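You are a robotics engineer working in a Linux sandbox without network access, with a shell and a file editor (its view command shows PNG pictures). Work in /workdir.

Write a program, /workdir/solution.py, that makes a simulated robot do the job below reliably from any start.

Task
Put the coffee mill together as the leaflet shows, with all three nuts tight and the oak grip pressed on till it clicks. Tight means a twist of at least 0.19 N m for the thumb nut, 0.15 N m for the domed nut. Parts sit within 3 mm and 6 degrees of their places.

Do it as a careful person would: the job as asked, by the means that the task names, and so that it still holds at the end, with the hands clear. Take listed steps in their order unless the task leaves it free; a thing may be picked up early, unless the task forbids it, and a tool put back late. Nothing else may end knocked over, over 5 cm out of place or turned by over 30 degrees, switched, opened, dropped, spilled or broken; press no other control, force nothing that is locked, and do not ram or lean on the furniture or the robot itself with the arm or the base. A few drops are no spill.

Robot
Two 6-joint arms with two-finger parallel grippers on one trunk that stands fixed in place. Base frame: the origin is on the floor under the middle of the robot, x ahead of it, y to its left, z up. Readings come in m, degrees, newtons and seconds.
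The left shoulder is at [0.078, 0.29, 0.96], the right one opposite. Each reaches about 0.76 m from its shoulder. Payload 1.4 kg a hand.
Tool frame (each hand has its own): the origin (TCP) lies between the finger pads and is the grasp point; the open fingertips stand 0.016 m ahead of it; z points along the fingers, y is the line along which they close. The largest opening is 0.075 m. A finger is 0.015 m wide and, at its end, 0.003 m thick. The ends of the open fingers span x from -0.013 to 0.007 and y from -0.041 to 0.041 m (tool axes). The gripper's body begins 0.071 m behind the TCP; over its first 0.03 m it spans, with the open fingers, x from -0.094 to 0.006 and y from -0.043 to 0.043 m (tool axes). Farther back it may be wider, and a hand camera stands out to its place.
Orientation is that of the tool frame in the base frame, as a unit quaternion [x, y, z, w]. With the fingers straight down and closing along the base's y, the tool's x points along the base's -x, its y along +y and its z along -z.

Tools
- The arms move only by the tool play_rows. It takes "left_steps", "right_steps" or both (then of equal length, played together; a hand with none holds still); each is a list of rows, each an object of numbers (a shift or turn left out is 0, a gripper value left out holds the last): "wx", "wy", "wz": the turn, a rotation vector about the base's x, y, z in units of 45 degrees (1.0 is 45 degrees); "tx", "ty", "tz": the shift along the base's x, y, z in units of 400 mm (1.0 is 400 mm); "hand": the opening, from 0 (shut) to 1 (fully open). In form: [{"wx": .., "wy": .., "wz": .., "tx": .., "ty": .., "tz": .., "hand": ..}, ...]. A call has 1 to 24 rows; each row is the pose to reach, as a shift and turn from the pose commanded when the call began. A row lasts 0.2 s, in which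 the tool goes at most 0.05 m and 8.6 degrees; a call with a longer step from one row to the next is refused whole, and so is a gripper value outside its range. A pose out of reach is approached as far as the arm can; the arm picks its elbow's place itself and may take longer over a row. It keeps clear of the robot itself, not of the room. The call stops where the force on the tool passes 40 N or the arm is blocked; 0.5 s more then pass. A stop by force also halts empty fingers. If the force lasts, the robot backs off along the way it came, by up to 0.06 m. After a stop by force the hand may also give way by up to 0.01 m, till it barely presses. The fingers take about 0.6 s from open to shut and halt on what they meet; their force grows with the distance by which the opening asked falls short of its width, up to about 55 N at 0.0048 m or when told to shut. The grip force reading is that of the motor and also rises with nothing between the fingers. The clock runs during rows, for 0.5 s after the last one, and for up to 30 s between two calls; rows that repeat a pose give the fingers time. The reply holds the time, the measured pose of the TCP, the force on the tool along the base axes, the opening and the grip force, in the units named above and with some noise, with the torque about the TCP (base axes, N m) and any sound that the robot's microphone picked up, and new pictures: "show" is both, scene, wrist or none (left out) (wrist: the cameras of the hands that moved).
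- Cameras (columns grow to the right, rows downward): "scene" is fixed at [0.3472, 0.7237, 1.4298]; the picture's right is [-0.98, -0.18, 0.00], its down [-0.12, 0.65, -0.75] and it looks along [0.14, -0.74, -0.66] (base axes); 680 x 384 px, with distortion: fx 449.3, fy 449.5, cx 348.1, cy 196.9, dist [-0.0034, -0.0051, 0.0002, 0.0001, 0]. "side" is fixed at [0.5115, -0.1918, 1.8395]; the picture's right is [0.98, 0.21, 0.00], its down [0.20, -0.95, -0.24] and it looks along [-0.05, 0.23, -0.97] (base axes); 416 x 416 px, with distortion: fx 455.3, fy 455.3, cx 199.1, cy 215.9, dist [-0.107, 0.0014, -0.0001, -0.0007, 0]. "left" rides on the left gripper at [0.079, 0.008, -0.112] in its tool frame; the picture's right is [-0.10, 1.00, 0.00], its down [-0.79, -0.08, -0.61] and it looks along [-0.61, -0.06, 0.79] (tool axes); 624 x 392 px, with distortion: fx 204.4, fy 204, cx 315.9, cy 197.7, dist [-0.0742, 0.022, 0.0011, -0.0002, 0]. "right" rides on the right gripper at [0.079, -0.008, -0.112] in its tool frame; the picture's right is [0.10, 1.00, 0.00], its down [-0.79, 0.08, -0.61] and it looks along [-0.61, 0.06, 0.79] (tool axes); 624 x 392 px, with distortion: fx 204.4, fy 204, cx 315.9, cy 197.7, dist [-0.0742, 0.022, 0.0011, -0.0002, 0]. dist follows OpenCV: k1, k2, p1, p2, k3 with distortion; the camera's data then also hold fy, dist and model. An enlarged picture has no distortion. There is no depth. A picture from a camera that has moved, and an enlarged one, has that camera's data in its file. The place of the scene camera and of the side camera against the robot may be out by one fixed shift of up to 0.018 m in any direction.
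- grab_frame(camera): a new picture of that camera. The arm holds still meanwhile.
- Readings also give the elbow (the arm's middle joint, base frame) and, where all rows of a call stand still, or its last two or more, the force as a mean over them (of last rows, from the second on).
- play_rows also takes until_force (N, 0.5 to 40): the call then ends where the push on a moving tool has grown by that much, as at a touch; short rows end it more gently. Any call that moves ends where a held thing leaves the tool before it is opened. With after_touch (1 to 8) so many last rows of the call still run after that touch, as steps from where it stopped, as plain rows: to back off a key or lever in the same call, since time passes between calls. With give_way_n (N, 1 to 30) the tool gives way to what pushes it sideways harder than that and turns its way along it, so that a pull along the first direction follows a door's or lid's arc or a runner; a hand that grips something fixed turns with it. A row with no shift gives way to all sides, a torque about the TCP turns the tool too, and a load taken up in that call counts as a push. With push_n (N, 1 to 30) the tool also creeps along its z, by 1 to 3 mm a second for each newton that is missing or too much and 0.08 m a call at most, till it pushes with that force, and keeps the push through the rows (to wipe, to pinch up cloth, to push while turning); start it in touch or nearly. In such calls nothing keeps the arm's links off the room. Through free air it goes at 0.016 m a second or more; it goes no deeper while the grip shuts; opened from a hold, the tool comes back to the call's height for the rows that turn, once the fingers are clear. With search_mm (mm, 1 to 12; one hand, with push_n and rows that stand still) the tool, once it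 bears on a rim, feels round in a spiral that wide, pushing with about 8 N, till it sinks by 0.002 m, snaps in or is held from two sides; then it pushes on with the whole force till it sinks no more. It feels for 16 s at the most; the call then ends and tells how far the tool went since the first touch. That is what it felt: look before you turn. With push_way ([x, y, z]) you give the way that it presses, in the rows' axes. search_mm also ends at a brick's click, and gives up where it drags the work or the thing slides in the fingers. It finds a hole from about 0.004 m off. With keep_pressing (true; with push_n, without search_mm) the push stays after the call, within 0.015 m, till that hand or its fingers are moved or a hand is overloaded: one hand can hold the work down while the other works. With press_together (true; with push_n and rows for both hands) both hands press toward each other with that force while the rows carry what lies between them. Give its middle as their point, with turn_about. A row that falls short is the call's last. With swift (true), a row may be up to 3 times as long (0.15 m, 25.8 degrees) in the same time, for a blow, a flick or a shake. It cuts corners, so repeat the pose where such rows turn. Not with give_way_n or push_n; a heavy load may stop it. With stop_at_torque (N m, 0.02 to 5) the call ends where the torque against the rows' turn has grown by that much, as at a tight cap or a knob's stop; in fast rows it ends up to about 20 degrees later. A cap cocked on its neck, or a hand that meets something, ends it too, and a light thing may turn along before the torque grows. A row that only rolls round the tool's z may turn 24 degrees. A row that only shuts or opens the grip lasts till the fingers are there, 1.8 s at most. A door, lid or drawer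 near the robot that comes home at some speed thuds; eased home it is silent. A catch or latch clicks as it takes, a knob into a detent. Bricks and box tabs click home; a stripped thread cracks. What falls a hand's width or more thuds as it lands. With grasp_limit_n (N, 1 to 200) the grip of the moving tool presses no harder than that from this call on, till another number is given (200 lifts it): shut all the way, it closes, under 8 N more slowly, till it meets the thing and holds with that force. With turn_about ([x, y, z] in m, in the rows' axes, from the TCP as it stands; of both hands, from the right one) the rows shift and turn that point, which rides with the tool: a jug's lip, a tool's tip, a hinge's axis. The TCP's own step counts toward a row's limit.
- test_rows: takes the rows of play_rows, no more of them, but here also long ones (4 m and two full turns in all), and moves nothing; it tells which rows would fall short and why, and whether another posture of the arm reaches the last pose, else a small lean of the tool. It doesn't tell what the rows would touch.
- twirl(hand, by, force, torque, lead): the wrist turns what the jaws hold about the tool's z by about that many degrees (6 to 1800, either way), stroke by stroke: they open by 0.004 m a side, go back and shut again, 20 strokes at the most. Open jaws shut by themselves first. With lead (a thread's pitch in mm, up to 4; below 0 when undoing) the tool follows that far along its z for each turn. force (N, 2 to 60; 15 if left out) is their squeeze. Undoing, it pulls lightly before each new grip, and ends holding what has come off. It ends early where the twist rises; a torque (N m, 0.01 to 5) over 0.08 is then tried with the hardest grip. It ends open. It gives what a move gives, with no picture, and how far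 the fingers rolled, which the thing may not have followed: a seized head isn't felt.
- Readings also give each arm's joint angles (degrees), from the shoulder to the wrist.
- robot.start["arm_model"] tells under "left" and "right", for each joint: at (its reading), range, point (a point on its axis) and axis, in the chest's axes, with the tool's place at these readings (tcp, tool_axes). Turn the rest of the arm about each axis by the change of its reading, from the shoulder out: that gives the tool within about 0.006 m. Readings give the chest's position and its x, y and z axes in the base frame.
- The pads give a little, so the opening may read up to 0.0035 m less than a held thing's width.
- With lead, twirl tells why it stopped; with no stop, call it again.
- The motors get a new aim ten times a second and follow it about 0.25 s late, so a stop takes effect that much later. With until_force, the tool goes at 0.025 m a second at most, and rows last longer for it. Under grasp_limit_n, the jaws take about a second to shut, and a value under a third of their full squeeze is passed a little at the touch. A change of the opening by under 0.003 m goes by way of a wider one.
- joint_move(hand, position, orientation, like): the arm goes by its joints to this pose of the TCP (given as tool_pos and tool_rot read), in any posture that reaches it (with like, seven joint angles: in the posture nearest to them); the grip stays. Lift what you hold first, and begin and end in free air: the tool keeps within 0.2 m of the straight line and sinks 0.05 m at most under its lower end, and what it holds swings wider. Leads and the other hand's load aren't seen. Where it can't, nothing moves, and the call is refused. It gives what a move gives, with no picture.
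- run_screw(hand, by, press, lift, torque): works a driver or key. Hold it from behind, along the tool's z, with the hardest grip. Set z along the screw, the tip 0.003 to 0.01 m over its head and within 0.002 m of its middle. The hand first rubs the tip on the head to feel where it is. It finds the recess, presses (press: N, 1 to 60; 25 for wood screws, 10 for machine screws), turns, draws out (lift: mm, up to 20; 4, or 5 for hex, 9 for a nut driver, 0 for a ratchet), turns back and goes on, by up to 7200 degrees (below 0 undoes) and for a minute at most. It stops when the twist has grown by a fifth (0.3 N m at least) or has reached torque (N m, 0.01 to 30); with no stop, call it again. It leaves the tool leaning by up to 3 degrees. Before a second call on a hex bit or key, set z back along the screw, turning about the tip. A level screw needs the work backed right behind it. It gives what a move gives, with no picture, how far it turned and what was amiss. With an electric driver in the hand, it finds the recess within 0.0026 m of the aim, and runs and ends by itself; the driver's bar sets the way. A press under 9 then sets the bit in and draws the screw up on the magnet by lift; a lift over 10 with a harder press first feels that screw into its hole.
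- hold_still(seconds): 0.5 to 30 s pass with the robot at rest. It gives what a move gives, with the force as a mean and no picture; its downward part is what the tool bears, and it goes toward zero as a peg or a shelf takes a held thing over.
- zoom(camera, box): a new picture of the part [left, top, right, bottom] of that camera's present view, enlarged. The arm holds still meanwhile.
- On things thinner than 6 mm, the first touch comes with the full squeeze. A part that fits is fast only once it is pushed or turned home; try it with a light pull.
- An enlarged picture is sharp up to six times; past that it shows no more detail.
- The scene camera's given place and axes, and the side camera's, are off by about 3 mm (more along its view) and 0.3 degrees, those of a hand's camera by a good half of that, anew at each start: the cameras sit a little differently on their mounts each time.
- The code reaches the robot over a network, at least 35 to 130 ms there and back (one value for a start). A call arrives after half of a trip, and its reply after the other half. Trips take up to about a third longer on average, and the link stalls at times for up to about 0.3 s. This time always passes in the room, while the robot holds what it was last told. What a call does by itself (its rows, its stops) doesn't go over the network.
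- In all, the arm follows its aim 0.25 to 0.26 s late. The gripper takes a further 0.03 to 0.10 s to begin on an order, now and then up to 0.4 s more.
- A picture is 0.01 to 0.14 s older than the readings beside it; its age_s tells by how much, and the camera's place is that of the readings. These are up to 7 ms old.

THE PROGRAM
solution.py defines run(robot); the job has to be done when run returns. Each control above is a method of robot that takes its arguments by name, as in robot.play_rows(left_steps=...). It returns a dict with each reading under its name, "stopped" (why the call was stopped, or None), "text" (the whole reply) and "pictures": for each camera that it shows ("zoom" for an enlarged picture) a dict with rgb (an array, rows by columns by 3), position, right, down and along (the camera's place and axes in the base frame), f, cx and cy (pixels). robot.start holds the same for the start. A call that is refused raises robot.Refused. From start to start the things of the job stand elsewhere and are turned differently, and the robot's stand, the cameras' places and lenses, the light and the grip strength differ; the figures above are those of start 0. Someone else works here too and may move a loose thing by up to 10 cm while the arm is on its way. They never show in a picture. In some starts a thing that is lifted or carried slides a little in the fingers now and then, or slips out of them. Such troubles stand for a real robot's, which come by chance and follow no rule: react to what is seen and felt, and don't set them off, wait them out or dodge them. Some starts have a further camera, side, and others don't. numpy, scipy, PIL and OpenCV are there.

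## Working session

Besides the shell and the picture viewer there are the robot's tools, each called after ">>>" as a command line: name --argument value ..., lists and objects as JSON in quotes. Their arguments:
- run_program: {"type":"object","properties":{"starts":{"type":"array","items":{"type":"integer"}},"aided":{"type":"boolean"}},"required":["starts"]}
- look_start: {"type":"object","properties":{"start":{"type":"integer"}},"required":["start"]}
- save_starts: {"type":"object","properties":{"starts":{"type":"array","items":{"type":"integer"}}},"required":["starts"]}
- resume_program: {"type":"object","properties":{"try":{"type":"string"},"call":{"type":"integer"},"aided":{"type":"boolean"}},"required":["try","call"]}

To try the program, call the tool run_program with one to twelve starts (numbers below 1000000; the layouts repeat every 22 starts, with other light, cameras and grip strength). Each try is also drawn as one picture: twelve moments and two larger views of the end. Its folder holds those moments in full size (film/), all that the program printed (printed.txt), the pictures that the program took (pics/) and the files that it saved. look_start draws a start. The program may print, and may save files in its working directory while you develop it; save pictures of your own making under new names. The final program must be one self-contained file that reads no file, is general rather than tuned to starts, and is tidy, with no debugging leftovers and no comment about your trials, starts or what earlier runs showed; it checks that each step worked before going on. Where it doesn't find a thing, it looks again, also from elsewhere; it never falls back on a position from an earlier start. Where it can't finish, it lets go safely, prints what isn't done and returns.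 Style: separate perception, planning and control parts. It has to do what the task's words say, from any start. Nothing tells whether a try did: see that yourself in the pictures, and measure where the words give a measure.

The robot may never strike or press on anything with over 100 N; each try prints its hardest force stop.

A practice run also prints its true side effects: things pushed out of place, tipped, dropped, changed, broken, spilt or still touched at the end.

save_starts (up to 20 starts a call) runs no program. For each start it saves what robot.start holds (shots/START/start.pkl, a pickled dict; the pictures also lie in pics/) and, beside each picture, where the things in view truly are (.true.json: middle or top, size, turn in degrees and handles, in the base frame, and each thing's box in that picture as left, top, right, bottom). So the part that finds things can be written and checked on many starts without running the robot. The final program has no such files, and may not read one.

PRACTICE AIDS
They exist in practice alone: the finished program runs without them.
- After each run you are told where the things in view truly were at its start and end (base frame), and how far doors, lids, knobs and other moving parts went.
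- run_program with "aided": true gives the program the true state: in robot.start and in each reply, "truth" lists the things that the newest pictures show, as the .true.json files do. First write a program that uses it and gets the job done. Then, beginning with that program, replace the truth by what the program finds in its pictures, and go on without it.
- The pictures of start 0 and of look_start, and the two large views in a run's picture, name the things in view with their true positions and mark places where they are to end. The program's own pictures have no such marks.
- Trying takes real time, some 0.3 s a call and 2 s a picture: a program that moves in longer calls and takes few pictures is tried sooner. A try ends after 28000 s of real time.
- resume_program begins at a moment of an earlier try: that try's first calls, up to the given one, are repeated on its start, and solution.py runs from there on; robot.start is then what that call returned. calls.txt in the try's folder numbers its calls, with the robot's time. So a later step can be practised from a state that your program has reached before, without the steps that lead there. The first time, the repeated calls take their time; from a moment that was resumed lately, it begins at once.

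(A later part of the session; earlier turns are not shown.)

```bash
cd /workdir; sed -n 1,290p src/i_skills.py
```

```text
from h_arm import *


# ======================================================================================
# Control: skills
# ======================================================================================

def surround(bodies, margin):
    corners = np.concatenate([body.pose(body.shape.corners[::3]) for body in bodies])
    return np.concatenate([corners + way for way in margin * np.r_[np.eye(3), -np.eye(3)]])


class Worker:
    """What the arms can do with the things of a scene. One arm works while the other is parked."""

    SURE = 0.4
    PECKS = np.array([(0, 0), (0, 0), (1, 0), (-0.5, 0.9), (-0.5, -0.9), (0, 0), (0, 0)]) * MM
    SQUARE_TURNS = np.array([0, 0, 14, -14, 28, -28, 44]) * DEG

    def __init__(self, arms, scene):
        self.arms, self.scene, self.planner = arms, scene, Planner(scene, arms)

    # ---- Looking ----

    def idle(self, arm):
        return self.arms[1 - self.arms.index(arm)]

    def sight(self, arm, bodies, cov, margin, view=None):
        view = view or arm.look(surround(bodies, margin))
        fit = Fit(bodies, cov, [CHEST, *self.scene.without(*bodies)]).locate(view)
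        trace(view, fit, bodies[0].kind.name)
        return fit

    def side_view(self, arm, thing):
        """A picture of a thing at the mill from the idle arm, put in place by the mill; or None."""
        other, box = self.idle(arm), self.scene.box
        goal = self.planner.lookout(other, arm)
        if np.abs(other.q - goal).max() > 8 * DEG:
            self.travel(other, goal, Arm.WIDEST)
        lid = box.pose([(x, y, LID * MM) for x in (-0.07, 0.07) for y in (-0.07, 0.07)])
        view = other.look(np.r_[surround([thing], 0.012), lid])
        view.riders += gripper(arm.tool, arm.opening)
        fit = self.sight(other, [part for part in self.scene.mill if part is not thing], spread(4, 0.3), 0, view)
        view.move_to(box.pose @ fit.pose.inv() @ view.pose)
        return view if fit.quality > self.SURE else None

    def sight_twice(self, arm, thing, cov):
        """Fit a thing at the mill to the pictures of both arms: one alone tells its depth poorly."""
        near = arm.look(surround([thing], 0.008))
        fit = self.sight(arm, [thing], cov, 0, near)
        side = self.side_view(arm, thing)
        if side is None or fit.quality < self.SURE:
            return fit
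        ray = unit(fit.pose(thing.shape.centre) - near.pose.p)
        doubt = spread(0.5, 1.5) + block_diag(np.outer(ray, ray) * (3 * MM) ** 2, np.zeros((3, 3)))
        both = Fit([Body(thing.shape, fit.pose)], doubt, fit.others).slide(side).refine([near, side], 3, 3)
        trace(side, both, 'both')
        return both if both.quality > self.SURE else fit

    def watch(self, arm, thing, slack):
        """Look at a thing at rest, which lies within about the slack (mm) of its supposed place."""
        if thing is self.scene.box:
            return self.watch_mill(arm, slack)
        view = arm.look(surround([thing], 3 * slack * MM))
        fit = self.sight(arm, [thing], spread([slack, slack, slack / 2], [0.4, 0.4, slack]), 0, view)
        colour = off_colour(fit.pose(thing.shape.skin), COLOURS[thing.kind], [view], [*fit.bodies, *fit.others])
        log('  colour', colour)
        if fit.quality < self.SURE or colour > 6:
            raise Lost(thing)
        thing.pose = fit.pose

    def watch_mill(self, arm, slack, view=None):
        view = view or arm.look(surround(self.scene.mill, slack * MM))
        fit = self.sight(arm, [part for part in self.scene.mill if part.kind not in (CRANK, GRIP)], spread(slack, [0.4, 0.4, slack / 2]), 0, view)
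        if fit.quality < self.SURE:
            raise Lost(self.scene.box)
        self.scene.move_mill(fit.pose)
        return view

    def watch_load(self, arm, at_mill=False):
        """See how the load sits in the fingers; it may have slid. Returns whether it was seen."""
        thing, fits = arm.load, []
        for shift, turn in (([1.5, 1, 1.5], [1.5, 3, 1.5]), ([5, 1, 5], [3, 12, 3])):
            cov = spread(shift, turn, arm.tool.R, thing.pose.p - arm.tool.p)
            fits.append(self.sight_twice(arm, thing, cov) if at_mill else self.sight(arm, [thing], cov, 0.005 + 2 * shift[0] * MM))
            if fits[0].quality > 0.55:
                break
        fit = fits[-1] if fits[-1].quality > fits[0].quality + 0.05 else fits[0]
        if fit.quality > self.SURE:
            thing.pose, arm.hold = fit.pose, arm.tool.inv() @ fit.pose
        return fit.quality > self.SURE

    def check_load(self, arm, at_mill=False):
        if not self.watch_load(arm, at_mill):
            raise Trouble(f"the {arm.load.kind.name} is not seen in the fingers")

    # ---- Travelling ----

    def travel(self, arm, goal, opening=None, least=None):
        load = arm.load and arm.hold(arm.load.shape.skin)
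        least = least or (0.03 if arm.load else 0.06)
        for _ in range(3):
            path = route(arm, goal, max(opening or 0, arm.opening), self.planner.relief(arm.load), load, least)
            stop = arm.play(path, opening)
            status(arm, 'travel')
            if stop != Arm.SHORT:
                break
        if stop:
            raise Trouble(f"the {arm.side} arm was stopped: {stop}")

    def park(self, arm):
        goal = arm.station(PARK)
        if norm(arm.tool.p - arm.calibration.tool(goal).p) > 0.03:
            self.travel(arm, goal)

    def reach(self, arm, tool, opening=None):
        goal = arm.calibration.joints(tool)
        if goal is None:
            raise Trouble(f"the {arm.side} arm does not reach")
        self.park(self.idle(arm))
        self.travel(arm, goal, opening)

    # ---- Taking and leaving ----

    def close_on(self, move):
        """Put the fingers round a thing and shut them."""
        arm, thing, grasp = move.arm, move.thing, move.grasp
        thing.pose = move.start
        back = standoff(thing, thing.pose @ grasp.tool)
        self.reach(arm, (thing.pose @ grasp.tool).moved(back), grasp.width + SPARE)
        self.watch(arm, thing, 4)
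        if norm(move.start.step_to(thing.pose) * [1, 1, 1, 0, 0, 0.05]) > 0.01:
            raise Trouble(f"the {thing.kind.name} has moved")
        tool = thing.pose @ grasp.tool
        arm.line(tool.moved(back), tool.moved(unit(back) * max(norm(back) - 0.016, 0.012)), pace=0.015)
        self.watch(arm, thing, 1.5)
        arm.settle(thing.pose @ grasp.tool, 1.7 * MM, 0.008)
        log('  off', (arm.tool.inv() @ thing.pose @ grasp.tool).p / MM)
        hold = arm.tool.inv() @ thing.pose
        arm.grip(0, thing.kind.squeeze)
        status(arm, 'grip')
        if abs(arm.opening + 1.5 * MM - grasp.width) > 4 * MM:
            self.planner.shunned.append((arm, arm.tool))
            self.let_go(arm, thing, grasp.width + SPARE)
            raise Lost(thing)
        arm.load, arm.hold, arm.width = thing, hold, arm.opening

    def take(self, move):
        arm, thing = move.arm, move.thing
        self.close_on(move)
        arm.line(*[arm.wanted.moved(shift) for shift in self.planner.lift_off(thing)], pace=0.01)
        status(arm, 'lift')
        self.check_load(arm)

    def let_go(self, arm, thing, opening, back=None):
        arm.load = None
        arm.grip(opening)
        arm.lose_aim()
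        arm.line(arm.tool.moved(standoff(thing, arm.tool) if back is None else back), pace=0.015)

    def leave(self, move):
        """Put the load down on the table."""
        arm, thing = move.arm, move.thing
        self.reach(arm, move.end.moved(0.023 * UP) @ arm.hold.inv())
        self.watch_load(arm)
        arm.line(move.end.moved(0.004 * UP) @ arm.hold.inv(), pace=0.01)
        arm.line(move.end.moved(-0.004 * UP) @ arm.hold.inv(), pace=0.003, touching=True)
        status(arm, 'down')
        self.let_go(arm, thing, move.grasp.width + SPARE)
        thing.pose = thing.kind.settled(thing.pose)
        self.watch(arm, thing, 2)
        thing.pose = thing.kind.settled(thing.pose)

    def rake(self, move):
        """Press the shut fingertips on a thing and draw it over the table."""
        arm, thing, shift = move.arm, move.thing, move.end.p - move.start.p

        def at(up):
            return (thing.pose @ move.grasp.tool).moved(up * UP)

        self.reach(arm, at(0.025), 0)
        self.watch(arm, thing, 4)
        arm.line(at(0.01), pace=0.01)
        self.watch(arm, thing, 1.5)
        arm.settle(at(0.005), 1.5 * MM, 0.005)
        arm.line(at(-0.008), pace=0.003, touching=True)
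        status(arm, 'pressed')
        arm.line(at(-0.008).moved(shift), pace=0.005, touching=True)
        status(arm, 'raked')
        thing.pose = thing.pose.moved((arm.tool.p - at(0).p) * [1, 1, 0])
        arm.line(arm.tool.moved(0.025 * UP), pace=0.01)
        self.watch(arm, thing, 5)
        thing.pose = thing.kind.settled(thing.pose)

    def shift(self, move):
        """Bring a thing to another place on the table."""
        log('SHIFT', move.thing.kind.name, move.cost, move.arm.side, 'rake' * (move.grasp.width == 0), move.start.p, move.end.p,
            'lean', np.arccos(-(move.start @ move.grasp.tool).R[2, 2]) / DEG, 'tilt', move.end.tilt / DEG)
        if move.grasp.width == 0:
            self.rake(move)
        else:
            self.take(move)
            self.leave(move)

    def free_hand(self, arm):
        move = self.planner.setting_down(arm)
        if not move.arm:
            raise Trouble(f"there is no room to put the {arm.load.kind.name} down")
        self.leave(move)

    def drag(self, move):
        """Slide the box over the table."""
        arm, box = move.arm, move.thing
        if not arm:
            raise Trouble("no hand can take hold of the box")
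        self.close_on(move)
        start, step = box.pose, box.pose.step_to(move.end)
        try:
            arm.line(*[start.nudged(step * share).moved(0.002 * UP) @ arm.hold.inv() for share in np.linspace(0.1, 1, 10)],
                     pace=0.012, touching=True)
            arm.line(arm.wanted.nudged(box.pose.step_to(move.end) * [1, 1, 0, 0, 0, 1]), pace=0.006, touching=True)
            status(arm, 'dragged')
        finally:
            self.let_go(arm, box, move.grasp.width + SPARE)
        self.watch_mill(arm, 3)
        log('  box off goal', box.pose.step_to(move.end) / np.repeat([MM, DEG], 3))

    # ---- Fitting ----

    def align(self, arm, place, within, point=(0, 0, 0)):
        """Bring the load to a pose in the box's frame, minding most a point of it."""
        thing, box, mark = arm.load, self.scene.box, Pose(point)
        for _ in range(8):
            miss = (thing.pose @ mark).step_to(box.pose @ place @ mark)
            log('  miss', miss / np.repeat([MM, DEG], 3))
            if norm(miss[3:]) > 1.6 * DEG or norm(miss[:3]) > 4 * MM:
                arm.line(box.pose @ place @ arm.hold.inv(), pace=0.005)
            elif norm(miss[:2]) > within:
                arm.nudge(thing.pose(point), miss[:3], miss[5])
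            else:
                return

    def sink(self, arm, depth, pace):
        arm.line(arm.wanted.moved(-self.scene.box.pose.R[:, 2] * depth), pace=pace, touching=True)

    def height(self, thing):
        return self.scene.box.pose.local(thing.pose.p)[2]

    def thread(self, arm, place, gate, seat):
        """Pass the load's foot through an opening; where it meets the rim, look again and try beside, or turned."""
        thing, box, aligned = arm.load, self.scene.box, place.R
        for attempt, (offset, turn) in enumerate(zip(self.PECKS, self.SQUARE_TURNS)):
            if gate == SQUARE * MM:
                offset, place.R = 0, rot_z(turn) @ aligned
            above = Pose([*place.p[:2] + offset, gate + 0.003], place.R)
            arm.line(box.pose @ above @ arm.hold.inv(), pace=0.006)
            self.watch_mill(arm, 1)
            if thing.kind is GRIP:
                place.p[:2] = self.watch_pin(arm)[:2]
                above.p[:2] = place.p[:2] + offset
            if attempt:
                self.check_load(arm, at_mill=True)
            self.align(arm, above, seat.play)
            self.sink(arm, self.height(thing) - max(gate - 0.008, seat.rest - 0.003), 0.002)
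            short = self.height(thing) - gate
            status(arm, f'gate {short / MM:.1f} at {(box.pose.local(thing.pose.p) - place.p)[:2] / MM}')
            if short < -min(4 * MM, 0.55 * (gate - seat.rest)):
                return
            arm.line(arm.tool.moved(0.004 * UP), pace=0.004)
        self.planner.shunned.append((arm, box.pose @ place @ arm.hold.inv()))
        arm.line(arm.tool.moved((seat.over + 0.014 - self.height(thing)) * UP), pace=0.006)
        raise Trouble(f"the {thing.kind.name} does not go in")

    def insert(self, move, seat):
        """Thread the load through its gates and leave it where it comes to rest."""
        arm, thing, box = move.arm, move.thing, self.scene.box
        place = box.pose.inv() @ move.end
        over = Pose([*place.p[:2], seat.over + 0.014], place.R)
        self.reach(arm, box.pose @ over @ arm.hold.inv())
        self.watch_mill(arm, 3)
        self.check_load(arm, at_mill=True)
        slid = move.grasp.tool.step_to(arm.hold.inv())
        if norm(slid[:3]) > 4 * MM or norm(slid[3:]) > 8 * DEG:
            log('SLID', slid / np.repeat([MM, DEG], 3))
            if rate(arm, (box.pose @ place @ arm.hold.inv()).moved(0.002 * UP), arm.opening, self.planner.relief(thing)) == NEVER:
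                raise Trouble(f"the {thing.kind.name} has slid in the fingers")
        arm.line(box.pose @ over.moved(-0.006 * UP) @ arm.hold.inv(), pace=0.004)
        if seat.over > seat.gates[0]:
            self.align(arm, over.moved(-0.006 * UP), 1.5 * MM)
        for gate in seat.gates:
```

```bash
cd /workdir; sed -n 290,540p src/i_skills.py; cat dev/rig.py dev/dry.py dev/dbg.py
```

```text
        for gate in seat.gates:
            self.thread(arm, place, gate, seat)
        self.sink(arm, box.pose.local((arm.wanted @ arm.hold).p)[2] - seat.rest + 0.003, 0.005)
        status(arm, f'home {(self.height(thing) - seat.rest) / MM:.1f}')
        if thing.kind is GRIP:
            self.press(arm)
        self.let_go(arm, thing, move.grasp.width + 8 * MM)
        self.confirm(arm, thing, seat, place)

    def confirm(self, arm, thing, seat, place):
        """Check that a part has come to rest in its seat."""
        rest = place.p[2] if thing.kind is GRIP else seat.rest
        thing.pose = self.scene.box.pose @ Pose([*place.p[:2], rest], place.R)
        miss = self.inspect(arm, thing, place)
        if norm(miss[:2]) > 3 * MM or not -4 * MM < miss[2] < rest - place.p[2] + 4 * MM:
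            raise Trouble(f"the {thing.kind.name} is not in its place")
        self.scene.seated[seat] = thing

    def watch_square(self, arm):
        """See how the spindle's square stands."""
        spindle, box = self.scene.first(SPINDLE), self.scene.box
        top = Body(SPINDLE_TOP, spindle.pose)
        self.watch_mill(arm, 1)
        views = [view for view in (arm.look(surround([top], 0.008)), self.side_view(arm, top)) if view]
        turns = np.arange(0, 90, 7.5) * DEG
        fits = [[Fit([Body(SPINDLE_TOP, spindle.pose @ upright((0, 0, 0), turn))], spread(0.7, [0.5, 0.5, 0.5]),
                     self.scene.without(spindle)).locate(view) for view in views] for turn in turns]
        merits = np.array([np.mean([fit.quality for fit in pair]) for pair in fits])
        log('SQUARE', np.array([[fit.quality for fit in pair] for pair in fits]).T, (box.pose.inv() @ spindle.pose).yaw / DEG)
        for view, fit in zip(views, fits[merits.argmax()]): trace(view, fit, 'square')
        if merits.max() > merits[0] + 0.04:
            spindle.pose = spindle.pose @ upright((0, 0, 0), turns[merits.argmax()])

    def press(self, arm):
        """Press the load down till it is heard to click, or yields no more."""
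        for _ in range(8):
            self.sink(arm, 0.003, 0.002)
            status(arm, f'press {self.height(arm.load) / MM:.1f}')
            if any(sound in arm.reply["text"] for sound in ("snap", "click")):
                return self.sink(arm, 0.003, 0.002)

    def inspect(self, arm, thing, place):
        """Measure how far a part lies from its place in the box's frame."""
        box, before = self.scene.box, self.scene.box.pose.inv() @ thing.pose
        self.watch_mill(arm, 2)
        thing.pose = box.pose @ before
        if thing.kind is DRAWER:
            fit = self.sight(arm, [thing], spread([0.5, 6, 0.5], 0.5, box.pose.R), 0.008)
        else:
            fit = self.sight_twice(arm, thing, spread([0.7, 0.7, 2], [1, 5 if thing.kind is CRANK else 1, 3], thing.pose.R))
        if fit.quality < self.SURE:
            raise Lost(thing)
        thing.pose = fit.pose
        miss = place.step_to(box.pose.inv() @ thing.pose)
        log('  SEATED', thing.kind.name, miss / np.repeat([MM, DEG], 3))
        return miss

    def slide_drawer(self, move):
        """Set the drawer's rear end on the ledge of the box and slide it most of the way in."""
        arm, drawer, box = move.arm, move.thing, self.scene.box
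        out = Pose(Planner.DRAWER_OUT.p + 1.4 * MM * UP, rot_x(-0.7 * DEG))
        self.reach(arm, box.pose @ out.moved([0, -0.004, 0.03]) @ arm.hold.inv())
        self.check_load(arm)
        self.watch_mill(arm, 3)
        for _ in range(3):
            arm.line(box.pose @ out.moved(0.004 * UP) @ arm.hold.inv(), pace=0.007)
            self.watch_mill(arm, 1)
            self.align(arm, out.moved(0.004 * UP), 1.2 * MM, (0, 0.116, 0))
            self.sink(arm, box.pose.local(drawer.pose([0, 0.116, 0]))[2] - (LEDGE - 2) * MM, 0.003)
            status(arm, f'ledge {box.pose.local(drawer.pose([0, 0.116, 0])) / MM}')
            arm.line(arm.wanted.moved(0.016 * box.pose.R[:, 1]), pace=0.004, touching=True)
            status(arm, f'entered {box.pose.local(drawer.pose([0, 0.116, 0])) / MM}')
            if box.pose.local(drawer.pose.p)[1] > out.p[1] + 0.008:
                break
            self.check_load(arm)
        else:
            self.planner.shunned.append((arm, box.pose @ Planner.DRAWER_IN @ arm.hold.inv()))
            arm.line(box.pose @ out.moved([0, -0.004, 0.01]) @ arm.hold.inv(), pace=0.007)
            raise Trouble("the drawer does not enter the box")
        arm.line(box.pose @ Planner.DRAWER_IN @ arm.hold.inv(), pace=0.008, touching=True)
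        status(arm, f'in {box.pose.local(drawer.pose.p) / MM}')
        self.let_go(arm, drawer, move.grasp.width + 8 * MM, -0.05 * arm.tool.R[:, 2])
        self.inspect(arm, drawer, Planner.DRAWER_IN)
        self.scene.seated[SEATS[0]] = drawer

    def push_drawer(self, drawer):
        box = self.scene.box
        move = self.planner.pushing(box.pose, self.planner.relief(drawer))
        arm = move.arm
        if not arm:
            raise Trouble("no arm can push the drawer home")

        def at(out, up=0.0):
            return box.pose @ SEATS[0].pose.moved([0, -out, up]) @ move.grasp.tool

        out = SEATS[0].pose.p[1] - box.pose.local(drawer.pose.p)[1] + 0.008
        self.reach(arm, at(out, 0.05), 0)
        self.watch_mill(arm, 3)
        arm.line(at(out), pace=0.012)
        arm.line(at(-0.014), pace=0.005, touching=True)
        status(arm, 'pushed')
        drawer.pose = box.pose @ SEATS[0].pose
        arm.line(at(0.015), at(0.02, 0.05), pace=0.015)
        if norm(self.inspect(arm, drawer, SEATS[0].pose)[:2]) > 2 * MM:
            raise Trouble("the drawer is not home")

    # ---- Screwing ----

    def wind(self, arm, nut, azimuths):
        """Turn a nut through the azimuths with a light grip. Returns whether it met a twist."""
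        foot = nut.pose.p
        arm.line(turning(foot, azimuths[0]), pace=0.01)
        arm.grip(0, 15)
        way = [turning(foot - 0.6 * MM * UP * k / len(azimuths), azimuth) for k, azimuth in enumerate(azimuths)]
        stop = arm.line(*way[1:], pace=0.08, swift=True, touching=True, stop_at_torque=0.12)
        status(arm, f'wound {self.height(nut) / MM:.1f} twist {arm.twist}')
        return bool(stop) or arm.twist > 0.15

    def wind_back(self, arm, foot, azimuths):
        """Open the fingers and turn them back to the first azimuth, round a nut with its foot there."""
        arm.grip(0.036)
        now = wrap(np.arctan2(*-arm.tool.R[1::-1, 0]) - azimuths.mean()) + azimuths.mean()
        arm.lose_aim()
        arm.line(*[turning(foot, a) for a in np.linspace(now, azimuths[0], 10)], pace=0.13, swift=True)

    def tighten(self, arm, nut, azimuths, twist):
        """Turn on in small steps with the hardest grip. Returns whether the twist was reached."""
        arm.line(turning(nut.pose.p, azimuths[0]), pace=0.01)
        arm.grip(0)
        turned, strained, firm = 0.0, 0.0, 0
        while turned < azimuths[0] - azimuths[-1] and strained < 25 * DEG and firm < 2:
            step = (1.5 if arm.twist > 0.18 else 3) * DEG
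            turned, strained = turned + step, strained + step * (arm.twist > 0.23)
            arm.line(turning(nut.pose.p, azimuths[0] - turned), touching=True, rest=3)
            log('  twist', arm.twist, 'lag', arm.tool.step_to(arm.wanted)[5] / DEG, 'turned', turned / DEG)
            firm = firm + 1 if arm.twist > twist else 0
            if turned > 40 * DEG and arm.twist < 0.1:
                return False
        return firm > 1 or strained >= 25 * DEG

    def watch_nut(self, arm, nut):
        """See the mill, and how far down its thread the nut has got."""
        view = self.watch_mill(arm, 1.5)
        nut.pose = self.sight(arm, [nut], spread([0.1, 0.1, 1], 0.1, self.scene.box.pose.R), 0, view).pose

    def crank_at(self, turn, droop=0.0):
        return self.scene.box.pose @ Pose([0, 0, SHOULDER * MM], rot_z(turn) @ rot_y(droop))

    def watch_crank(self, arm):
        """See the mill, and which way its crank points. Returns the crank's turn in the box's frame."""
        crank, box = self.scene.first(CRANK), self.scene.box
        view = arm.look(np.concatenate([surround(self.scene.mill, 0)] + [self.crank_at(a)([[0.1, 0, 0.03]]) for a in range(6)]))
        self.watch_mill(arm, 2, view)
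        others = [thing for thing in self.scene.without(crank) if thing.kind is not GRIP]
        fits = [Fit([Body(crank.shape, self.crank_at(turn, droop))], spread(0.7, [0.5, 0.5, 3]), others).refine([view], 6, 3)
                for turn, droop in np.array([*product(range(0, 360, 4), (0, 8))]) * DEG]
        fit = max(fits, key=lambda fit: fit.quality * min(fit.shown, 60))
        trace(view, fit, 'crank')
        if fit.quality < self.SURE:
            raise Trouble("the crank is not to be seen on the spindle")
        turn = (box.pose.inv() @ fit.pose).yaw
        change = self.crank_at(turn) @ crank.pose.inv()
        for thing in self.scene.mill:
            if thing.kind in (CRANK, GRIP):
                thing.pose = change @ thing.pose
        return turn

    def watch_pin(self, arm):
        """See where the tip of the crank's pin is in the box's frame."""
        crank, box = self.scene.first(CRANK), self.scene.box
        crank.pose = self.crank_at((box.pose.inv() @ crank.pose).yaw)
        fit = self.sight_twice(arm, crank, spread(0.7, [0.5, 0.5, 2]))
        if fit.quality > self.SURE:
            crank.pose = fit.pose
        log('  pin', box.pose.local(crank.pose([PIN * MM, 0, 0.034])) / MM)
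        return box.pose.local(crank.pose([PIN * MM, 0, 0.034]))

    def hover(self, nut):
        """Bring a hand over a nut. Returns the arm, and the azimuths through which it can turn there."""
        arm, azimuths = self.planner.stroke(nut.pose, self.planner.relief(nut))
        if len(azimuths) < 7:
            raise Trouble(f"no arm can turn the {nut.kind.name}")
        log('HOVER', arm.side, azimuths[[0, -1]] / DEG)
        self.reach(arm, turning(nut.pose.p + 0.035 * UP, azimuths[0]), 0.036)
        self.watch_mill(arm, 3)
        return arm, azimuths

    def screw(self, nut, seat):
        """Run a nut down and tighten it. For the domed nut, the other hand keeps the crank from turning."""
        arm, azimuths = self.hover(nut)
        holder = self.idle(arm)
        if nut.kind is DOME:
            azimuths = self.brace(holder, arm, azimuths)
        for _ in range(40):
            stiff = self.wind(arm, nut, azimuths)
            self.wind_back(arm, nut.pose.p, azimuths)
            self.watch_nut(arm, nut)
            if stiff and self.height(nut) < seat.pose.p[2] + 3.5 * MM:
                tight = self.tighten(arm, nut, azimuths, seat.twist)
                self.wind_back(arm, nut.pose.p, azimuths)
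                self.watch_nut(arm, nut)
                if tight:
                    break
        else:
            raise Trouble(f"the {nut.kind.name} does not get tight")
        log('  TIGHT', self.height(nut) / MM)
        arm.line(arm.tool.moved(0.035 * UP), pace=0.015)
        if nut.kind is DOME:
            holder.line(holder.tool.moved(-0.06 * holder.tool.R[:, 2]), pace=0.015)
            self.watch_crank(arm)

    def brace(self, arm, turner, azimuths):
        """Put an arm's shut fingers in the crank's way. Returns the azimuths left to the turning hand."""
        self.watch_crank(turner)
        move, azimuths = self.planner.bracing(arm, turner, azimuths)
        if not move.arm:
            raise Trouble("no hand can hold the crank")
        log('BRACE', move.cost, move.end.p, move.end.R[:, 2], move.end.R[:, 0], azimuths[[0, -1]] / DEG)
        place = self.scene.box.pose.inv() @ move.end
        self.wind_back(turner, self.scene.first(DOME).pose.p + 0.035 * UP, azimuths)
        self.travel(arm, arm.calibration.joints(move.end.moved(-0.06 * move.end.R[:, 2])), 0)
        self.watch_mill(arm, 3)
        arm.settle(self.scene.box.pose @ place, 2 * MM, 0.012)
        status(arm, 'braced')
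        self.watch_mill(turner, 3)
        return azimuths

    def set_crank(self):
        """Turn the tight domed nut, and the crank with it, till the crank points along the bridge."""
        nut, crank = self.scene.first(DOME), self.scene.first(CRANK)
        turn = (self.scene.box.pose.inv() @ crank.pose).yaw
        if abs(turn) < 2.5 * DEG:
            return
        arm, azimuths = self.hover(nut)
        for _ in range(8):
            turn = self.watch_crank(arm)
            log('  crank at', turn / DEG)
            if abs(turn) < 2.5 * DEG:
                break
            turn = min(turn % (2 * np.pi), azimuths[0] - azimuths[-1]) if abs(turn) > 20 * DEG else turn
            first = azimuths[0] + min(turn, 0)
            self.wind_back(arm, nut.pose.p + 0.035 * UP, np.r_[first, azimuths[1:]])
            arm.line(turning(nut.pose.p, first), pace=0.01)
            arm.grip(0, 15)
            arm.line(*[turning(nut.pose.p, first - a) for a in np.linspace(0, turn, 10)[1:]], pace=0.03, touching=True)
            arm.grip(0.036)
            arm.lose_aim()
            arm.line(arm.tool.moved(0.035 * UP), pace=0.015)
        else:
            raise Trouble("the crank does not stay along the bridge")
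"""runs the job with debug hooks, checkpoints and (optionally) truth for the first detection"""
import sys;sys.path[:0]=['/workdir/dev','/workdir/src']
import dbg,builtins,os,pickle,time,traceback
from j_job import *
import truth
from load import true_bodies
class Counted:
    def __init__(s,robot,n=0): s.r=robot;s.n=n;s.start=robot.start;s.Refused=robot.Refused;dbg.S.robot=s
    def __getattr__(s,k):
        f=getattr(s.r,k)
        def call(**kw):
            s.n+=1;r=f(**kw)
            if k=='play_rows':
                with open('plays.pkl','ab') as o: pickle.dump((s.n,kw,{a:b for a,b in r.items() if a!='pictures'}),o)
            return r
        return call
REG={k:v for k,v in globals().items() if isinstance(v,(Shape,Kind))};REG.update({f'F{k}':v for k,v in FINGERS.items()});REG.update({'shape '+k.name:k.shape for k in KINDS})
REG.update({f'seat{i}':s for i,s in enumerate(SEATS)})
REG['chest']=CHEST.shape;Shape.limbs=();Shape.wires=np.zeros((0,7))
IDS={id(v):k for k,v in REG.items()}
class P(pickle.Pickler):
    def persistent_id(s,o):
        return 'robot' if isinstance(o,Counted) else IDS.get(id(o))
def checkpoint(job):
    n=dbg.S.robot.n
    with open(f'state_{n}.pkl','wb') as f: P(f).dump(job)
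    log('CHECKPOINT',n,'done',job.done,'cpu %.0f'%time.process_time())
    if job.done>=STOP[0]: raise KeyboardInterrupt
STOP=[99]
builtins.checkpoint=checkpoint
def unpickle(path,robot=None):
    class U(pickle.Unpickler):
        def persistent_load(s,k): return robot if k=='robot' else REG[k]
    return U(open(path,'rb')).load()
def restore(robot,folder,n): return unpickle(f'/workdir/runs/{folder}/state_{n}.pkl',Counted(robot,n))
def keep_survey(shots):
    raw=[(c.arm.side,q,[(v.rgb,v.f,v.centre) for v in vs]) for c,q,vs in shots]
    pickle.dump(dict(start=dbg.S.robot.start,raw=raw),open('survey.pkl','wb'))
def true_things(shots):
    keep_survey(shots)
    B=true_bodies(truth.things(int(os.getcwd().split('start')[-1])))
    s=[b for b in B if b.kind is SPINDLE][0]
    return B+[Thing(RACK,upright([*s.pose.p[:2],TABLE],s.pose.yaw)@Pose([.05,0,0]))]
def compare(things):
    B=true_bodies(truth.things(int(os.getcwd().split('start')[-1])));bad=[]
    for b in B:
        t=min([t for t in things if t.kind is b.kind],key=lambda t:norm(t.centre-b.centre),default=None)
        if t is None or norm(t.centre-b.centre)>.01 or (b.kind.turns<3 and abs(wrap(t.pose.yaw-b.pose.yaw,2*np.pi/b.kind.turns))>.1): bad.append((b.kind.name,t and t.centre,b.centre))
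    log('FOUND',len(things),'min merit',min(t.merit for t in things),'BAD',bad)
builtins.compare=compare
def keep_views(views,kinds,known,grid):
    with open(f'search_{dbg.S.robot.n}.pkl','wb') as f: P(f).dump(([(cv2.imencode('.jpg',v.rgb,[1,97])[1],v.f,v.centre,v.pose,v.riders) for v in views],kinds,known,grid))
builtins.keep_views=keep_views
builtins.true_things=true_things;builtins.keep_survey=keep_survey
def go(robot,resume=None,stop=99,then=None):
    job=restore(robot,*resume) if resume else Job(Counted(robot));STOP[0]=stop
    try:
        (then or Job.run)(job)
    except KeyboardInterrupt: pass
    except Exception:
        t=traceback.format_exc();log(t);print(t.strip().split("\n")[-1])
def replay(run,n):
    """(view, fit) of a traced look"""
    import glob
    d=glob.glob(f'/workdir/runs/{run}*')[0];out=[]
    for f in sorted(glob.glob(f'{d}/t/{n:04d}_*.pkl'),key=os.path.getmtime):
        png,f_,c,pose,riders,fit=unpickle(f);rgb=cv2.imdecode(png,1)
        out.append((View(rgb,f_,c,pose,riders),fit))
    return out
"""planner dry run with an ideal robot"""
from rig import *
import j_job,i_skills
class Fake:
    Refused=RuntimeError
    def __init__(s,start):
        s.start=start;s.K={k:Kinematics(k,start) for k in SIDES};s.q={k:s.K[k].joints(start) for k in SIDES};s.t=0;s.open={k:.075 for k in SIDES};s.width=0
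    def play_rows(s,**kw):
        side='left' if 'left_steps' in kw else 'right';K=s.K[side];o=K.forward(s.q[side]);rows=kw[side+'_steps']
        r=rows[-1];P_=o.nudged(np.array([r[k] for k in('tx','ty','tz','wx','wy','wz')])*np.repeat([.4,45*DEG],3))
        s.q[side]=K.inverse(P_);s.t+=.2*len(rows)+.6
        if 'hand' in r: s.open[side]=max(r['hand']*.075,s.width-.001 if 'grasp_limit_n' in kw else 0)
        return {'t':s.t,'stopped':None,'text':'',side+'_opening':s.open[side],side+'_force':[0,0,0],side+'_ft_torque':[0,0,.3],'q':s.q[side]}
Arm.FRICTION=np.zeros(6)+1e-6
_j=Kinematics.joints;Kinematics.joints=lambda s,r:r['q'] if 'q' in r else _j(s,r)
def sight(s,arm,bodies,cov,margin,view=None):
    f=Fit(bodies,cov);f.quality=.8;return f
Worker.sight=sight;Worker.watch_crank=lambda s,a,w=0:0;Worker.watch_pin=lambda s,a:SEATS[-1].pose.p;Worker.press=lambda s,a:0;Worker.sight_twice=lambda s,arm,thing,cov:(s.planner.lookout(s.idle(arm),arm)[0],sight(s,arm,[thing],cov,0))[1];Arm.look=lambda s,*a,**k:None
Job.ATTEMPTS=1;Worker.watch_square=lambda s,a:0;i_skills.off_colour=lambda *a:0
Worker.watch_nut=lambda s,arm,nut:setattr(nut,'pose',nut.pose.moved(-3*MM*UP))
_c=Worker.close_on
def close_on(s,move):
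    move.arm.robot.width=move.grasp.width;return _c(s,move)
Worker.close_on=close_on
builtins.status=lambda *a:None;builtins.checkpoint=lambda j:None
builtins.log=lambda *a:dbg.log(*a) if not str(a[0]).startswith(' ') else None
def setup(n):
    job=Job(Fake(truth.start(n)));B=true_bodies(truth.things(n));s=[b for b in B if b.kind is SPINDLE][0];B+=[Thing(RACK,upright([*s.pose.p[:2],TABLE],s.pose.yaw)@Pose([.05,0,0]))]
    f=f'/workdir/maps/{n}.pkl'
    if os.path.exists(f): top,strange=pickle.load(open(f,'rb'))
    else:
        top=np.zeros(FLOOR.shape,np.uint8);FLOOR.paint(top,np.concatenate([b.pose(b.shape.corners) for b in B]),1);top=cv2.dilate(top,disc(10))>0;strange=strange_heights(np.zeros((0,3)),B)
    job.scene=Scene(B,top,strange);job.worker=Worker(job.arms,job.scene);job.planner=job.worker.planner;job.done=1
    return job
if __name__=='__main__':
    for n in map(int,sys.argv[1:]):
        print('== layout',n);job=setup(n);t=time.process_time()
        try: job.run()
        except Trouble as e: print('FAIL',e);P(open(f'/tmp/dry{n}.pkl','wb')).dump(job.scene)
        except Exception: print(traceback.format_exc()[-700:])
        print('cpu %.0f sim %.0f'%(time.process_time()-t,job.arms[0].robot.t))
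"""debug hooks, injected as builtins (their call lines are stripped from the final program)"""
import os;os.environ['OPENBLAS_NUM_THREADS']='1'
import builtins,pickle,time,sys,numpy as np,cv2
np.set_printoptions(precision=2,suppress=True,linewidth=170)
class S: robot=None;file=None;n=0;pics=True
def log(*a):
    t=' '.join('%.2f'%x if isinstance(x,(float,np.floating)) else str(x) for x in a)
    if S.robot is None: print(t);return
    if S.file is None: S.file=open('log.txt','w')
    S.file.write(f'{S.robot.n} {t}\n');S.file.flush()
def trace(view,fit,text):
    from draw import draw
    from a_base import MM,DEG
    d=fit.guess.step_to(fit.pose)/np.repeat([MM,DEG],3)
    log(f'  see {text} q{fit.quality:.2f} n{fit.shown:.0f} d',np.round(d,1))
    if S.robot is not None and S.pics:
        os.makedirs('t',exist_ok=True);S.n+=1
        import rig
        with open(f't/{S.robot.n:04d}_{S.n%10}.pkl','wb') as f: rig.P(f).dump((cv2.imencode('.png',view.rgb)[1],view.f,view.centre,view.pose,view.riders,fit))
        cv2.imwrite(f't/{S.robot.n:04d}_{S.n%10}.jpg',draw(view,[fit.bodies],1,others=fit.others,text=f'{S.robot.n} {text} {fit.quality:.2f}')[...,::-1])
def status(arm,text=''):
    from a_base import MM,DEG
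    r=arm.reply;x=[l for l in r['text'].split('\n') if 'sound' in l.lower() or 'heard' in l.lower()]
    log(f'  {text}: t{r["t"]:.0f} short',np.round(arm.tool.step_to(arm.wanted)/np.repeat([MM,DEG],3),1),'F',np.round(arm.force),'open %.1f'%(arm.opening/MM),r['stopped'] or '',x or '')
builtins.log=log;builtins.trace=trace;builtins.status=status;builtins.checkpoint=lambda *a:None
```

```bash
cd /workdir; cat src/f_detect.py; cat dev/lay.py
```

```text
from e_calib import *


# ======================================================================================
# Perception: the table and what stands on it
# ======================================================================================

class Grid:
    """Square cells over a part of the table: rows run along x, columns along y."""

    def __init__(self, low, high, cell):
        self.low, self.high, self.cell = np.array(low, float), np.array(high, float), cell
        self.shape = tuple(np.ceil((np.array(high) - low) / cell).astype(int))

    def index(self, points):
        cells = np.rint((points[..., :2] - self.low) / self.cell).astype(int)
        return np.clip(cells[..., 0], 0, self.shape[0] - 1), np.clip(cells[..., 1], 0, self.shape[1] - 1)

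    def place(self, row, column):
        return self.low + self.cell * np.stack([row, column], -1)

    def paint(self, image, points, value):
        """Raise the image to the value over the convex hull of the points."""
        cells = np.stack(self.index(points), -1)
        (a, b), (c, d) = cells.min(0), cells.max(0) + 1
        mask = np.zeros((c - a, d - b), np.uint8)
        cv2.fillConvexPoly(mask, cv2.convexHull((cells - [a, b])[:, ::-1].astype(np.int32)), 1)
        np.maximum(image[a:c, b:d], value, out=image[a:c, b:d], where=mask > 0)

    def rectify(self, view, image, height):
        """An image of the view as it lies on the level plane at that height; zero outside of it."""
        K = np.array([[view.f, 0, view.centre[0]], [0, view.f, view.centre[1]], [0, 0, 1]])
        H = K @ view.pose.R.T @ np.c_[[0, self.cell, 0], [self.cell, 0, 0], [*self.low, height] - view.pose.p]
        flat = cv2.warpPerspective(image, H, self.shape[::-1], flags=cv2.INTER_LINEAR | cv2.WARP_INVERSE_MAP)
        rows, columns = np.ogrid[:self.shape[0], :self.shape[1]]
        flat[H[2, 0] * columns + H[2, 1] * rows + H[2, 2] < 0.05] = 0
        return flat


FLOOR = Grid((0.0, -0.7), (1.0, 0.8), 2 * MM)
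BENCH = Grid((0.1, -0.62), (0.88, 0.62), 1.5 * MM)


def disc(radius):
    return cv2.getStructuringElement(cv2.MORPH_ELLIPSE, (2 * radius + 1,) * 2)


def tint(rgb):
    """Colour without brightness, and brightness, as logarithms."""
    r, g, b = np.moveaxis(np.log(np.asarray(rgb, np.float32) + 6), -1, 0)
    return np.stack([r - g, b - g, g], -1)


class Layers:
    """The mean of the edges that many views show, as they lie on level planes over a grid.

    An edge stays sharp only on the plane at its own height."""

    HEIGHTS = np.r_[0:60:4, LID] * MM

    def __init__(self, views, grid):
        self.grid = grid
        sums = np.zeros((len(self.HEIGHTS), *grid.shape, 3), np.float32)
        for view in views:
            self.add(view, sums)
        self.fields = {1: [layer[..., :2] / (layer[..., 2:] + 0.05) for layer in sums]}

    def add(self, view, sums):
        grid, eye, drop = self.grid, view.pose.p[:2], view.pose.p[2] - TABLE
        rays = view.rays(view.size * np.array([*product((0, 0.5, 1), repeat=2)]))
        shown = eye + drop * rays[:, :2] / np.maximum(-rays[:, 2:], 0.5)
        low, high = np.maximum(shown.min(0), grid.low - 0.1), np.minimum(shown.max(0), grid.high + 0.1)
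        if (high - low).min() < 0.03:
            return
        own = Grid(low, high, grid.cell)
        free = cv2.erode(own.rectify(view, free_mask(view), TABLE), disc(2), borderValue=0) == 255
        sharp = view.f * drop / (((own.place(*np.indices(own.shape)) - eye) ** 2).sum(-1) + drop ** 2)
        weight = (free * np.minimum(sharp / 700, 1) ** 2).astype(np.float32)[..., None]
        edges = np.dstack([edge_field(own.rectify(view, view.rgb, TABLE)) * weight, weight])
        for layer, height in zip(sums, self.HEIGHTS):
            k = drop / (drop - height)
            (a, c), (b, d) = grid.index(eye + (np.array([low, high]) - eye) / k)
            row, column = (eye + k * (grid.place(a, b) - eye) - low) / grid.cell
            if a < c and b < d:
                layer[a:c, b:d] += cv2.warpAffine(edges, np.array([[k, 0, column], [0, k, row]]), (d - b, c - a),
                                                  flags=cv2.INTER_LINEAR | cv2.WARP_INVERSE_MAP)

    def coarse(self, k):
        if k not in self.fields:
            self.fields[k] = [cv2.GaussianBlur(field, (0, 0), 0.45 * k)[::k, ::k].copy() for field in self.fields[1]]
        return self.fields[k]

    def level_edges(self, body):
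        """A body's level edges as seen from all round, and the plane that each lies on."""
        found = []
        for a in np.arange(7) * 2 * np.pi / 7:
            eye = 0.17 * heading(a) + 0.3 * UP
            rows = body.contour(eye)
            found.append(rows[(np.abs(rows[:, 5]) < 0.3) & ~body.shape.hides(body.pose.local(rows[:, :3]), body.pose.local(eye))])
        rows = np.concatenate(found)
        apart = np.abs(rows[:, 2:3] - self.HEIGHTS)
        near = apart.min(1) < 4 * MM
        return rows[near], apart.argmin(1)[near]

    def matches(self, body, turns, count):
        """The likeliest poses of a body, which is given at the origin and looks the same in so many turns."""
        rows, planes = self.level_edges(body)
        radius = np.linalg.norm(rows[:, :2], axis=1).max()
        k = 1 + int(radius / 0.04) * (turns < Kind.ROUND)
        cell, fields = k * self.grid.cell, self.coarse(k)
        half = int(radius / cell) + 2
        steps = 1 if turns == Kind.ROUND else int(2 * np.pi / turns * radius / cell / 2) + 1
        best, yaws = np.zeros((2, *fields[0].shape[:2]), np.float32)
        for yaw in np.arange(steps) / steps * 2 * np.pi / turns:
            pixels = (rows[:, :3] @ rot_z(yaw).T)[:, 1::-1] / cell + half
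            twice = 2 * (np.arctan2(rows[:, 4], rows[:, 3]) + yaw)
            values = np.c_[np.cos(twice), -np.sin(twice)] * rows[:, 6:] / rows[:, 6].sum()
            score = sum(cv2.matchTemplate(fields[i], splat(pixels[planes == i], values[planes == i], (2 * half,) * 2), cv2.TM_CCORR)
                        for i in np.unique(planes) if rows[planes == i, 6].sum() > 0.04 * rows[:, 6].sum())
            score = np.pad(score, half)
            yaws[score > best] = yaw
            np.maximum(best, score, out=best)
        peaks = np.argwhere((best == cv2.dilate(best, disc(5))) & (best > 0))
        peaks = peaks[np.argsort(-best[tuple(peaks.T)])[:count]]
        return [upright([*self.grid.place(k * row, k * column), TABLE], yaws[row, column]) @ body.pose for row, column in peaks]


def best_views(views, body, others, count):
    """The views that show a body largest and least hidden, each from another place."""
    points = body.pose(body.shape.skin[::len(body.shape.skin) // 20 + 1])
    sizes = [view.scale(body.centre) * view.inside(view.project(points), 2).mean() ** 2 for view in views]
    worth = [(sizes[i] * views[i].sees(points, others).mean() ** 2, views[i]) for i in np.argsort(sizes)[-4 * count:] if sizes[i]]
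    chosen = []
    for size, view in sorted(worth, key=lambda pair: -pair[0]):
        if size > 200 and all(norm(view.pose.p - other.pose.p) > 0.01 for other in chosen):
            chosen.append(view)
    return chosen[:count]


def off_colour(points, colour, views, bodies):
    """By how many usual errors the colour at some points differs from a tint. Hidden points tell nothing."""
    tints = []
    for view in views:
        x, y = np.rint(view.project(points[view.sees(points, bodies)])).astype(int).T
        tints.append(tint(view.rgb[y, x]))
    tints = np.concatenate(tints)
    usual = np.array([0.055, 0.05, 0.22]) + abs(colour[1]) * np.array([0.08, 0.15, 0])
    return norm((np.median(tints, axis=0) - colour) / usual) if len(tints) > 8 else 2.5


def overlap(thing, other):
    """Whether two things would fill much of the same room."""
    small, large = sorted((thing, other), key=lambda thing: thing.shape.radius)
    points = large.pose.local(small.pose(small.shape.skin))
    corners = large.shape.corners
    return ((points > corners.min(0) + 2 * MM) & (points < corners.max(0) - 2 * MM)).all(1).mean() > 0.3


class Finder:
    """Finds parts in a set of views: the layers suggest places, the views themselves judge them.

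    The doubt (mm) is that of the table's height as the views see it."""

    def __init__(self, views, grid, doubt):
        self.views, self.layers, self.doubt = views, Layers(views, grid), doubt

    def guesses(self, kind, known):
        standing, *fallen = kind.rests
        if kind is SPINDLE:
            poses = [rack.pose @ hole for rack in known if rack.kind is RACK for hole in RACK_HOLES]
        else:
            poses = self.layers.matches(Body(kind.shape, standing), Kind.ROUND if kind is RING else kind.turns, 3 if kind is BOX else 12)
        if kind.shape.radius < 0.025:
            poses += self.layers.matches(Body(kind.shape, standing.moved(0.012 * UP)), kind.turns, 5)
        for rest in fallen:
            poses += self.layers.matches(Body(kind.shape, rest), 1, 5)
        return poses

    def judge(self, thing, known):
        """Fit a thing to the views, also in the turns that are easily mistaken. Returns how well it is borne out."""
        kind, shape = thing.kind, thing.shape
        if any(overlap(thing, other) for other in known):
            return 0.0
        near = [CHEST] + [other for other in known if norm(other.centre - thing.centre) < 0.25]
        views = best_views(self.views, thing, near, 10 if kind is BOX else 4)

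        def colour_cost(pose):
            bodies = [Body(shape, pose), *near]
            cost = off_colour(pose(shape.skin[::len(shape.skin) // 150 + 1]), COLOURS[kind], views, bodies) ** 2
            return 0.015 * (cost + (off_colour(pose(FRONTS[kind]), BRASS, views, bodies) ** 2 if kind in FRONTS else 0))

        def rated(pose):
            fit = Fit([Body(shape, pose)], spread([3, 3, self.doubt], [1.5, 1.5, 4]), near).refine(views, 5, 3)
            return fit.merit - colour_cost(fit.pose), fit.pose

        if not views or colour_cost(thing.pose) > 0.5 + 0.5 * (kind in FRONTS):
            return 0.0
        merit, thing.pose = rated(thing.pose)
        if merit > 0.4 or kind in FRONTS:
            middle = Pose(shape.centre * (kind is CRANK))
            turns = {BOX: (90, 180, 270), RING: range(12, 180, 12), CRANK: (180,)}.get(kind, ())
            merit, thing.pose = max([(merit, thing.pose)] + [
                rated(thing.pose @ middle @ upright((0, 0, 0), a * DEG) @ middle.inv()) for a in turns], key=lambda pair: pair[0])
        return merit

    def find(self, kinds, known):
        """A thing for each entry of the kinds, as far as they are found. They compete for their places."""
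        things = [Thing(kind, pose) for kind in dict.fromkeys(kinds) for pose in self.guesses(kind, known)]
        for thing in things:
            thing.merit = self.judge(thing, known)
        self.all = things
        things = [thing for thing in things if thing.merit > (0.3 if thing.shape.radius > 0.04 else 0.5)]
        places, worth, claims = [], np.zeros((len(kinds), len(things))), {}
        for thing in sorted(things, key=lambda thing: -thing.merit):
            place = next((k for k, first in enumerate(places) if overlap(thing, first)), len(places))
            if place == len(places):
                places.append(thing)
            for slot, kind in enumerate(kinds):
                if kind is thing.kind and not worth[slot, place]:
                    worth[slot, place], claims[slot, place] = thing.merit, thing
        return [claims[pair] for pair in zip(*linear_sum_assignment(-worth ** 2)) if pair in claims]

    def find_all(self, kinds, known=()):
        """The same, from the large kinds to the small ones, which then know what hides them."""
        found = []
        for group in ((BOX,), (DRAWER, RACK, HOPPER), (BRIDGE, CRANK, SPINDLE), (RING, WHEEL, GRIP, NUT, COLLAR, DOME, SPRING, SPACER)):
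            found += self.find([kind for kind in kinds if kind in group], [*known, *found])
        return found


def table_top(views, things):
    """The cells of the floor grid on which the table's bare top shows, or a known thing stands."""
    seen, bare = np.zeros((2, *FLOOR.shape), np.float32)
    around = np.zeros(FLOOR.shape, np.uint8)
    FLOOR.paint(around, np.array([thing.pose.p for thing in things]), 1)
    flats = []
    for view in views:
        free = FLOOR.rectify(view, free_mask(view), TABLE) == 255
        flats.append((free, tint(FLOOR.rectify(view, cv2.blur(view.rgb, (3, 3)), TABLE)).astype(np.float16)))
    usual = np.median(np.concatenate([colour[free & (around > 0)][::7] for free, colour in flats]), axis=0)
    for free, colour in flats:
        seen += free
        bare += free & (np.abs(colour - usual) < [0.12, 0.12, 1.0]).all(-1)
    top = (bare > 0.3 * seen).astype(np.uint8)
    for thing in things:
        FLOOR.paint(top, thing.pose(thing.shape.corners), 1)
    return cv2.morphologyEx(cv2.morphologyEx(top, cv2.MORPH_CLOSE, disc(5)), cv2.MORPH_OPEN, disc(8)) > 0


def strange_heights(spots, things):
    """The heights of the chest, and of whatever else the spots show above the table."""
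    heights = np.full(FLOOR.shape, TABLE, np.float32)
    spots = spots[(spots[:, 2] > TABLE + 0.015) & (spots[:, 0] > 0.3) & (spots[:, :2] < [0.99, 0.79]).all(1)]
    for thing in things:
        corners, local = thing.shape.corners, thing.pose.local(spots)
        spots = spots[((local < corners.min(0) - 0.02) | (local > corners.max(0) + 0.02)).any(1)]
    for spot in spots:
        near = spots[np.linalg.norm(spots - spot, axis=1) < 0.04]
        if len(near) > 2:
            FLOOR.paint(heights, near, np.median(near[:, 2]))
    heights = cv2.dilate(heights, disc(4))
    FLOOR.paint(heights, CHEST.shape.corners, CHEST.shape.corners[:, 2].max())
    return heights


class Scene:
    """What is known of the table: its things, and which of them have their seats in the mill so far."""

    def __init__(self, things, top, strange):
        self.things, self.top, self.strange = [], top, strange
        self.seated = {}
        self.adopt(things)
        self.box = self.first(BOX)

    @property
    def mill(self):
        return [self.box, *self.seated.values()]

    def first(self, kind):
        return next(thing for thing in self.things if thing.kind is kind)

    def loose(self, kind=None):
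        mill = self.mill
        return [thing for thing in self.things if thing not in mill and kind in (None, thing.kind)]

    def without(self, *things):
        return [thing for thing in self.things if thing not in things]

    def forget(self, thing):
        self.things = self.without(thing)
        self.seated = {seat: part for seat, part in self.seated.items() if part is not thing}

    def missing(self):
        """A kind for each part whose place is not known."""
        return [kind for kind in KINDS for _ in range(kind.count - sum(thing.kind is kind for thing in self.things))]

    def adopt(self, found):
        """Take in things that were found; of too many of a kind, the least sure ones go."""
        for thing in found:
            thing.pose = self.resting(thing)
        ranked = sorted(self.things + found, key=lambda thing: -thing.merit)
        self.things = [thing for kind in KINDS for thing in [other for other in ranked if other.kind is kind][:kind.count]]

    @staticmethod
    def resting(thing):
        """The pose of a thing at rest, on the table or on what it was seen to stand on."""
        lowest = thing.pose(thing.shape.corners)[:, 2].min()
        if thing.kind is SPINDLE and thing.pose.tilt < 20 * DEG:
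            return thing.kind.settled(thing.pose, TABLE + RACK_HOLES[0].p[2])
        return thing.kind.settled(thing.pose, lowest if lowest > TABLE + 7 * MM else TABLE)

    def move_mill(self, pose):
        change = pose @ self.box.pose.inv()
        for thing in self.mill:
            thing.pose = pose if thing is self.box else change @ thing.pose
from dry import *
def top_view(job,s=1,extra=()):
    sc=job.scene;im=np.zeros((*FLOOR.shape,3),np.uint8)+30;im[sc.top]=(70,100,70);im[sc.strange>TABLE+.001]=(110,110,140)
    for t in sc.things:
        m=np.zeros(FLOOR.shape,np.uint8)
        for so in t.shape.solids: FLOOR.paint(m,t.pose(so),1)
        im[m>0]={BOX:(40,70,130),DRAWER:(130,190,220),RACK:(60,140,220),SPINDLE:(255,255,255),SPACER:(0,255,255),NUT:(0,200,255),HOPPER:(0,100,220)}.get(t.kind,(230,200,200))
    px=lambda p:tuple(int(x) for x in FLOOR.index(np.array(p))[::-1])
    cv2.line(im,px(sc.box.pose.p),px(sc.box.pose([0,-.075,0])),(255,255,255),2)
    for a in job.arms:
        for r in(.58,.69): cv2.circle(im,px(a.model.base),int(r/.002),(90,90,90),1)
    for pts,col in extra: im[FLOOR.index(pts)]=col
    return np.ascontiguousarray(cv2.resize(im[::-1,::-1][70:460,70:680],None,fx=s,fy=s,interpolation=cv2.INTER_AREA))
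if __name__=='__main__':
    import glob
    for f in glob.glob('/workdir/runs/035_*'):
        job=unpickle(f+'/state_84.pkl');pickle.dump((job.scene.top,job.scene.strange),open(f'/workdir/maps/{f.split("start")[-1]}.pkl','wb'))
    ims=[]
    for n in range(22):
        im=top_view(setup(n),.62);cv2.putText(im,str(n),(5,22),0,.8,(0,255,255),2);ims.append(im)
    ims+=[ims[0]*0]*2
    cv2.imwrite('v.png',np.vstack([np.hstack(ims[i:i+4]) for i in range(0,24,4)]))
```

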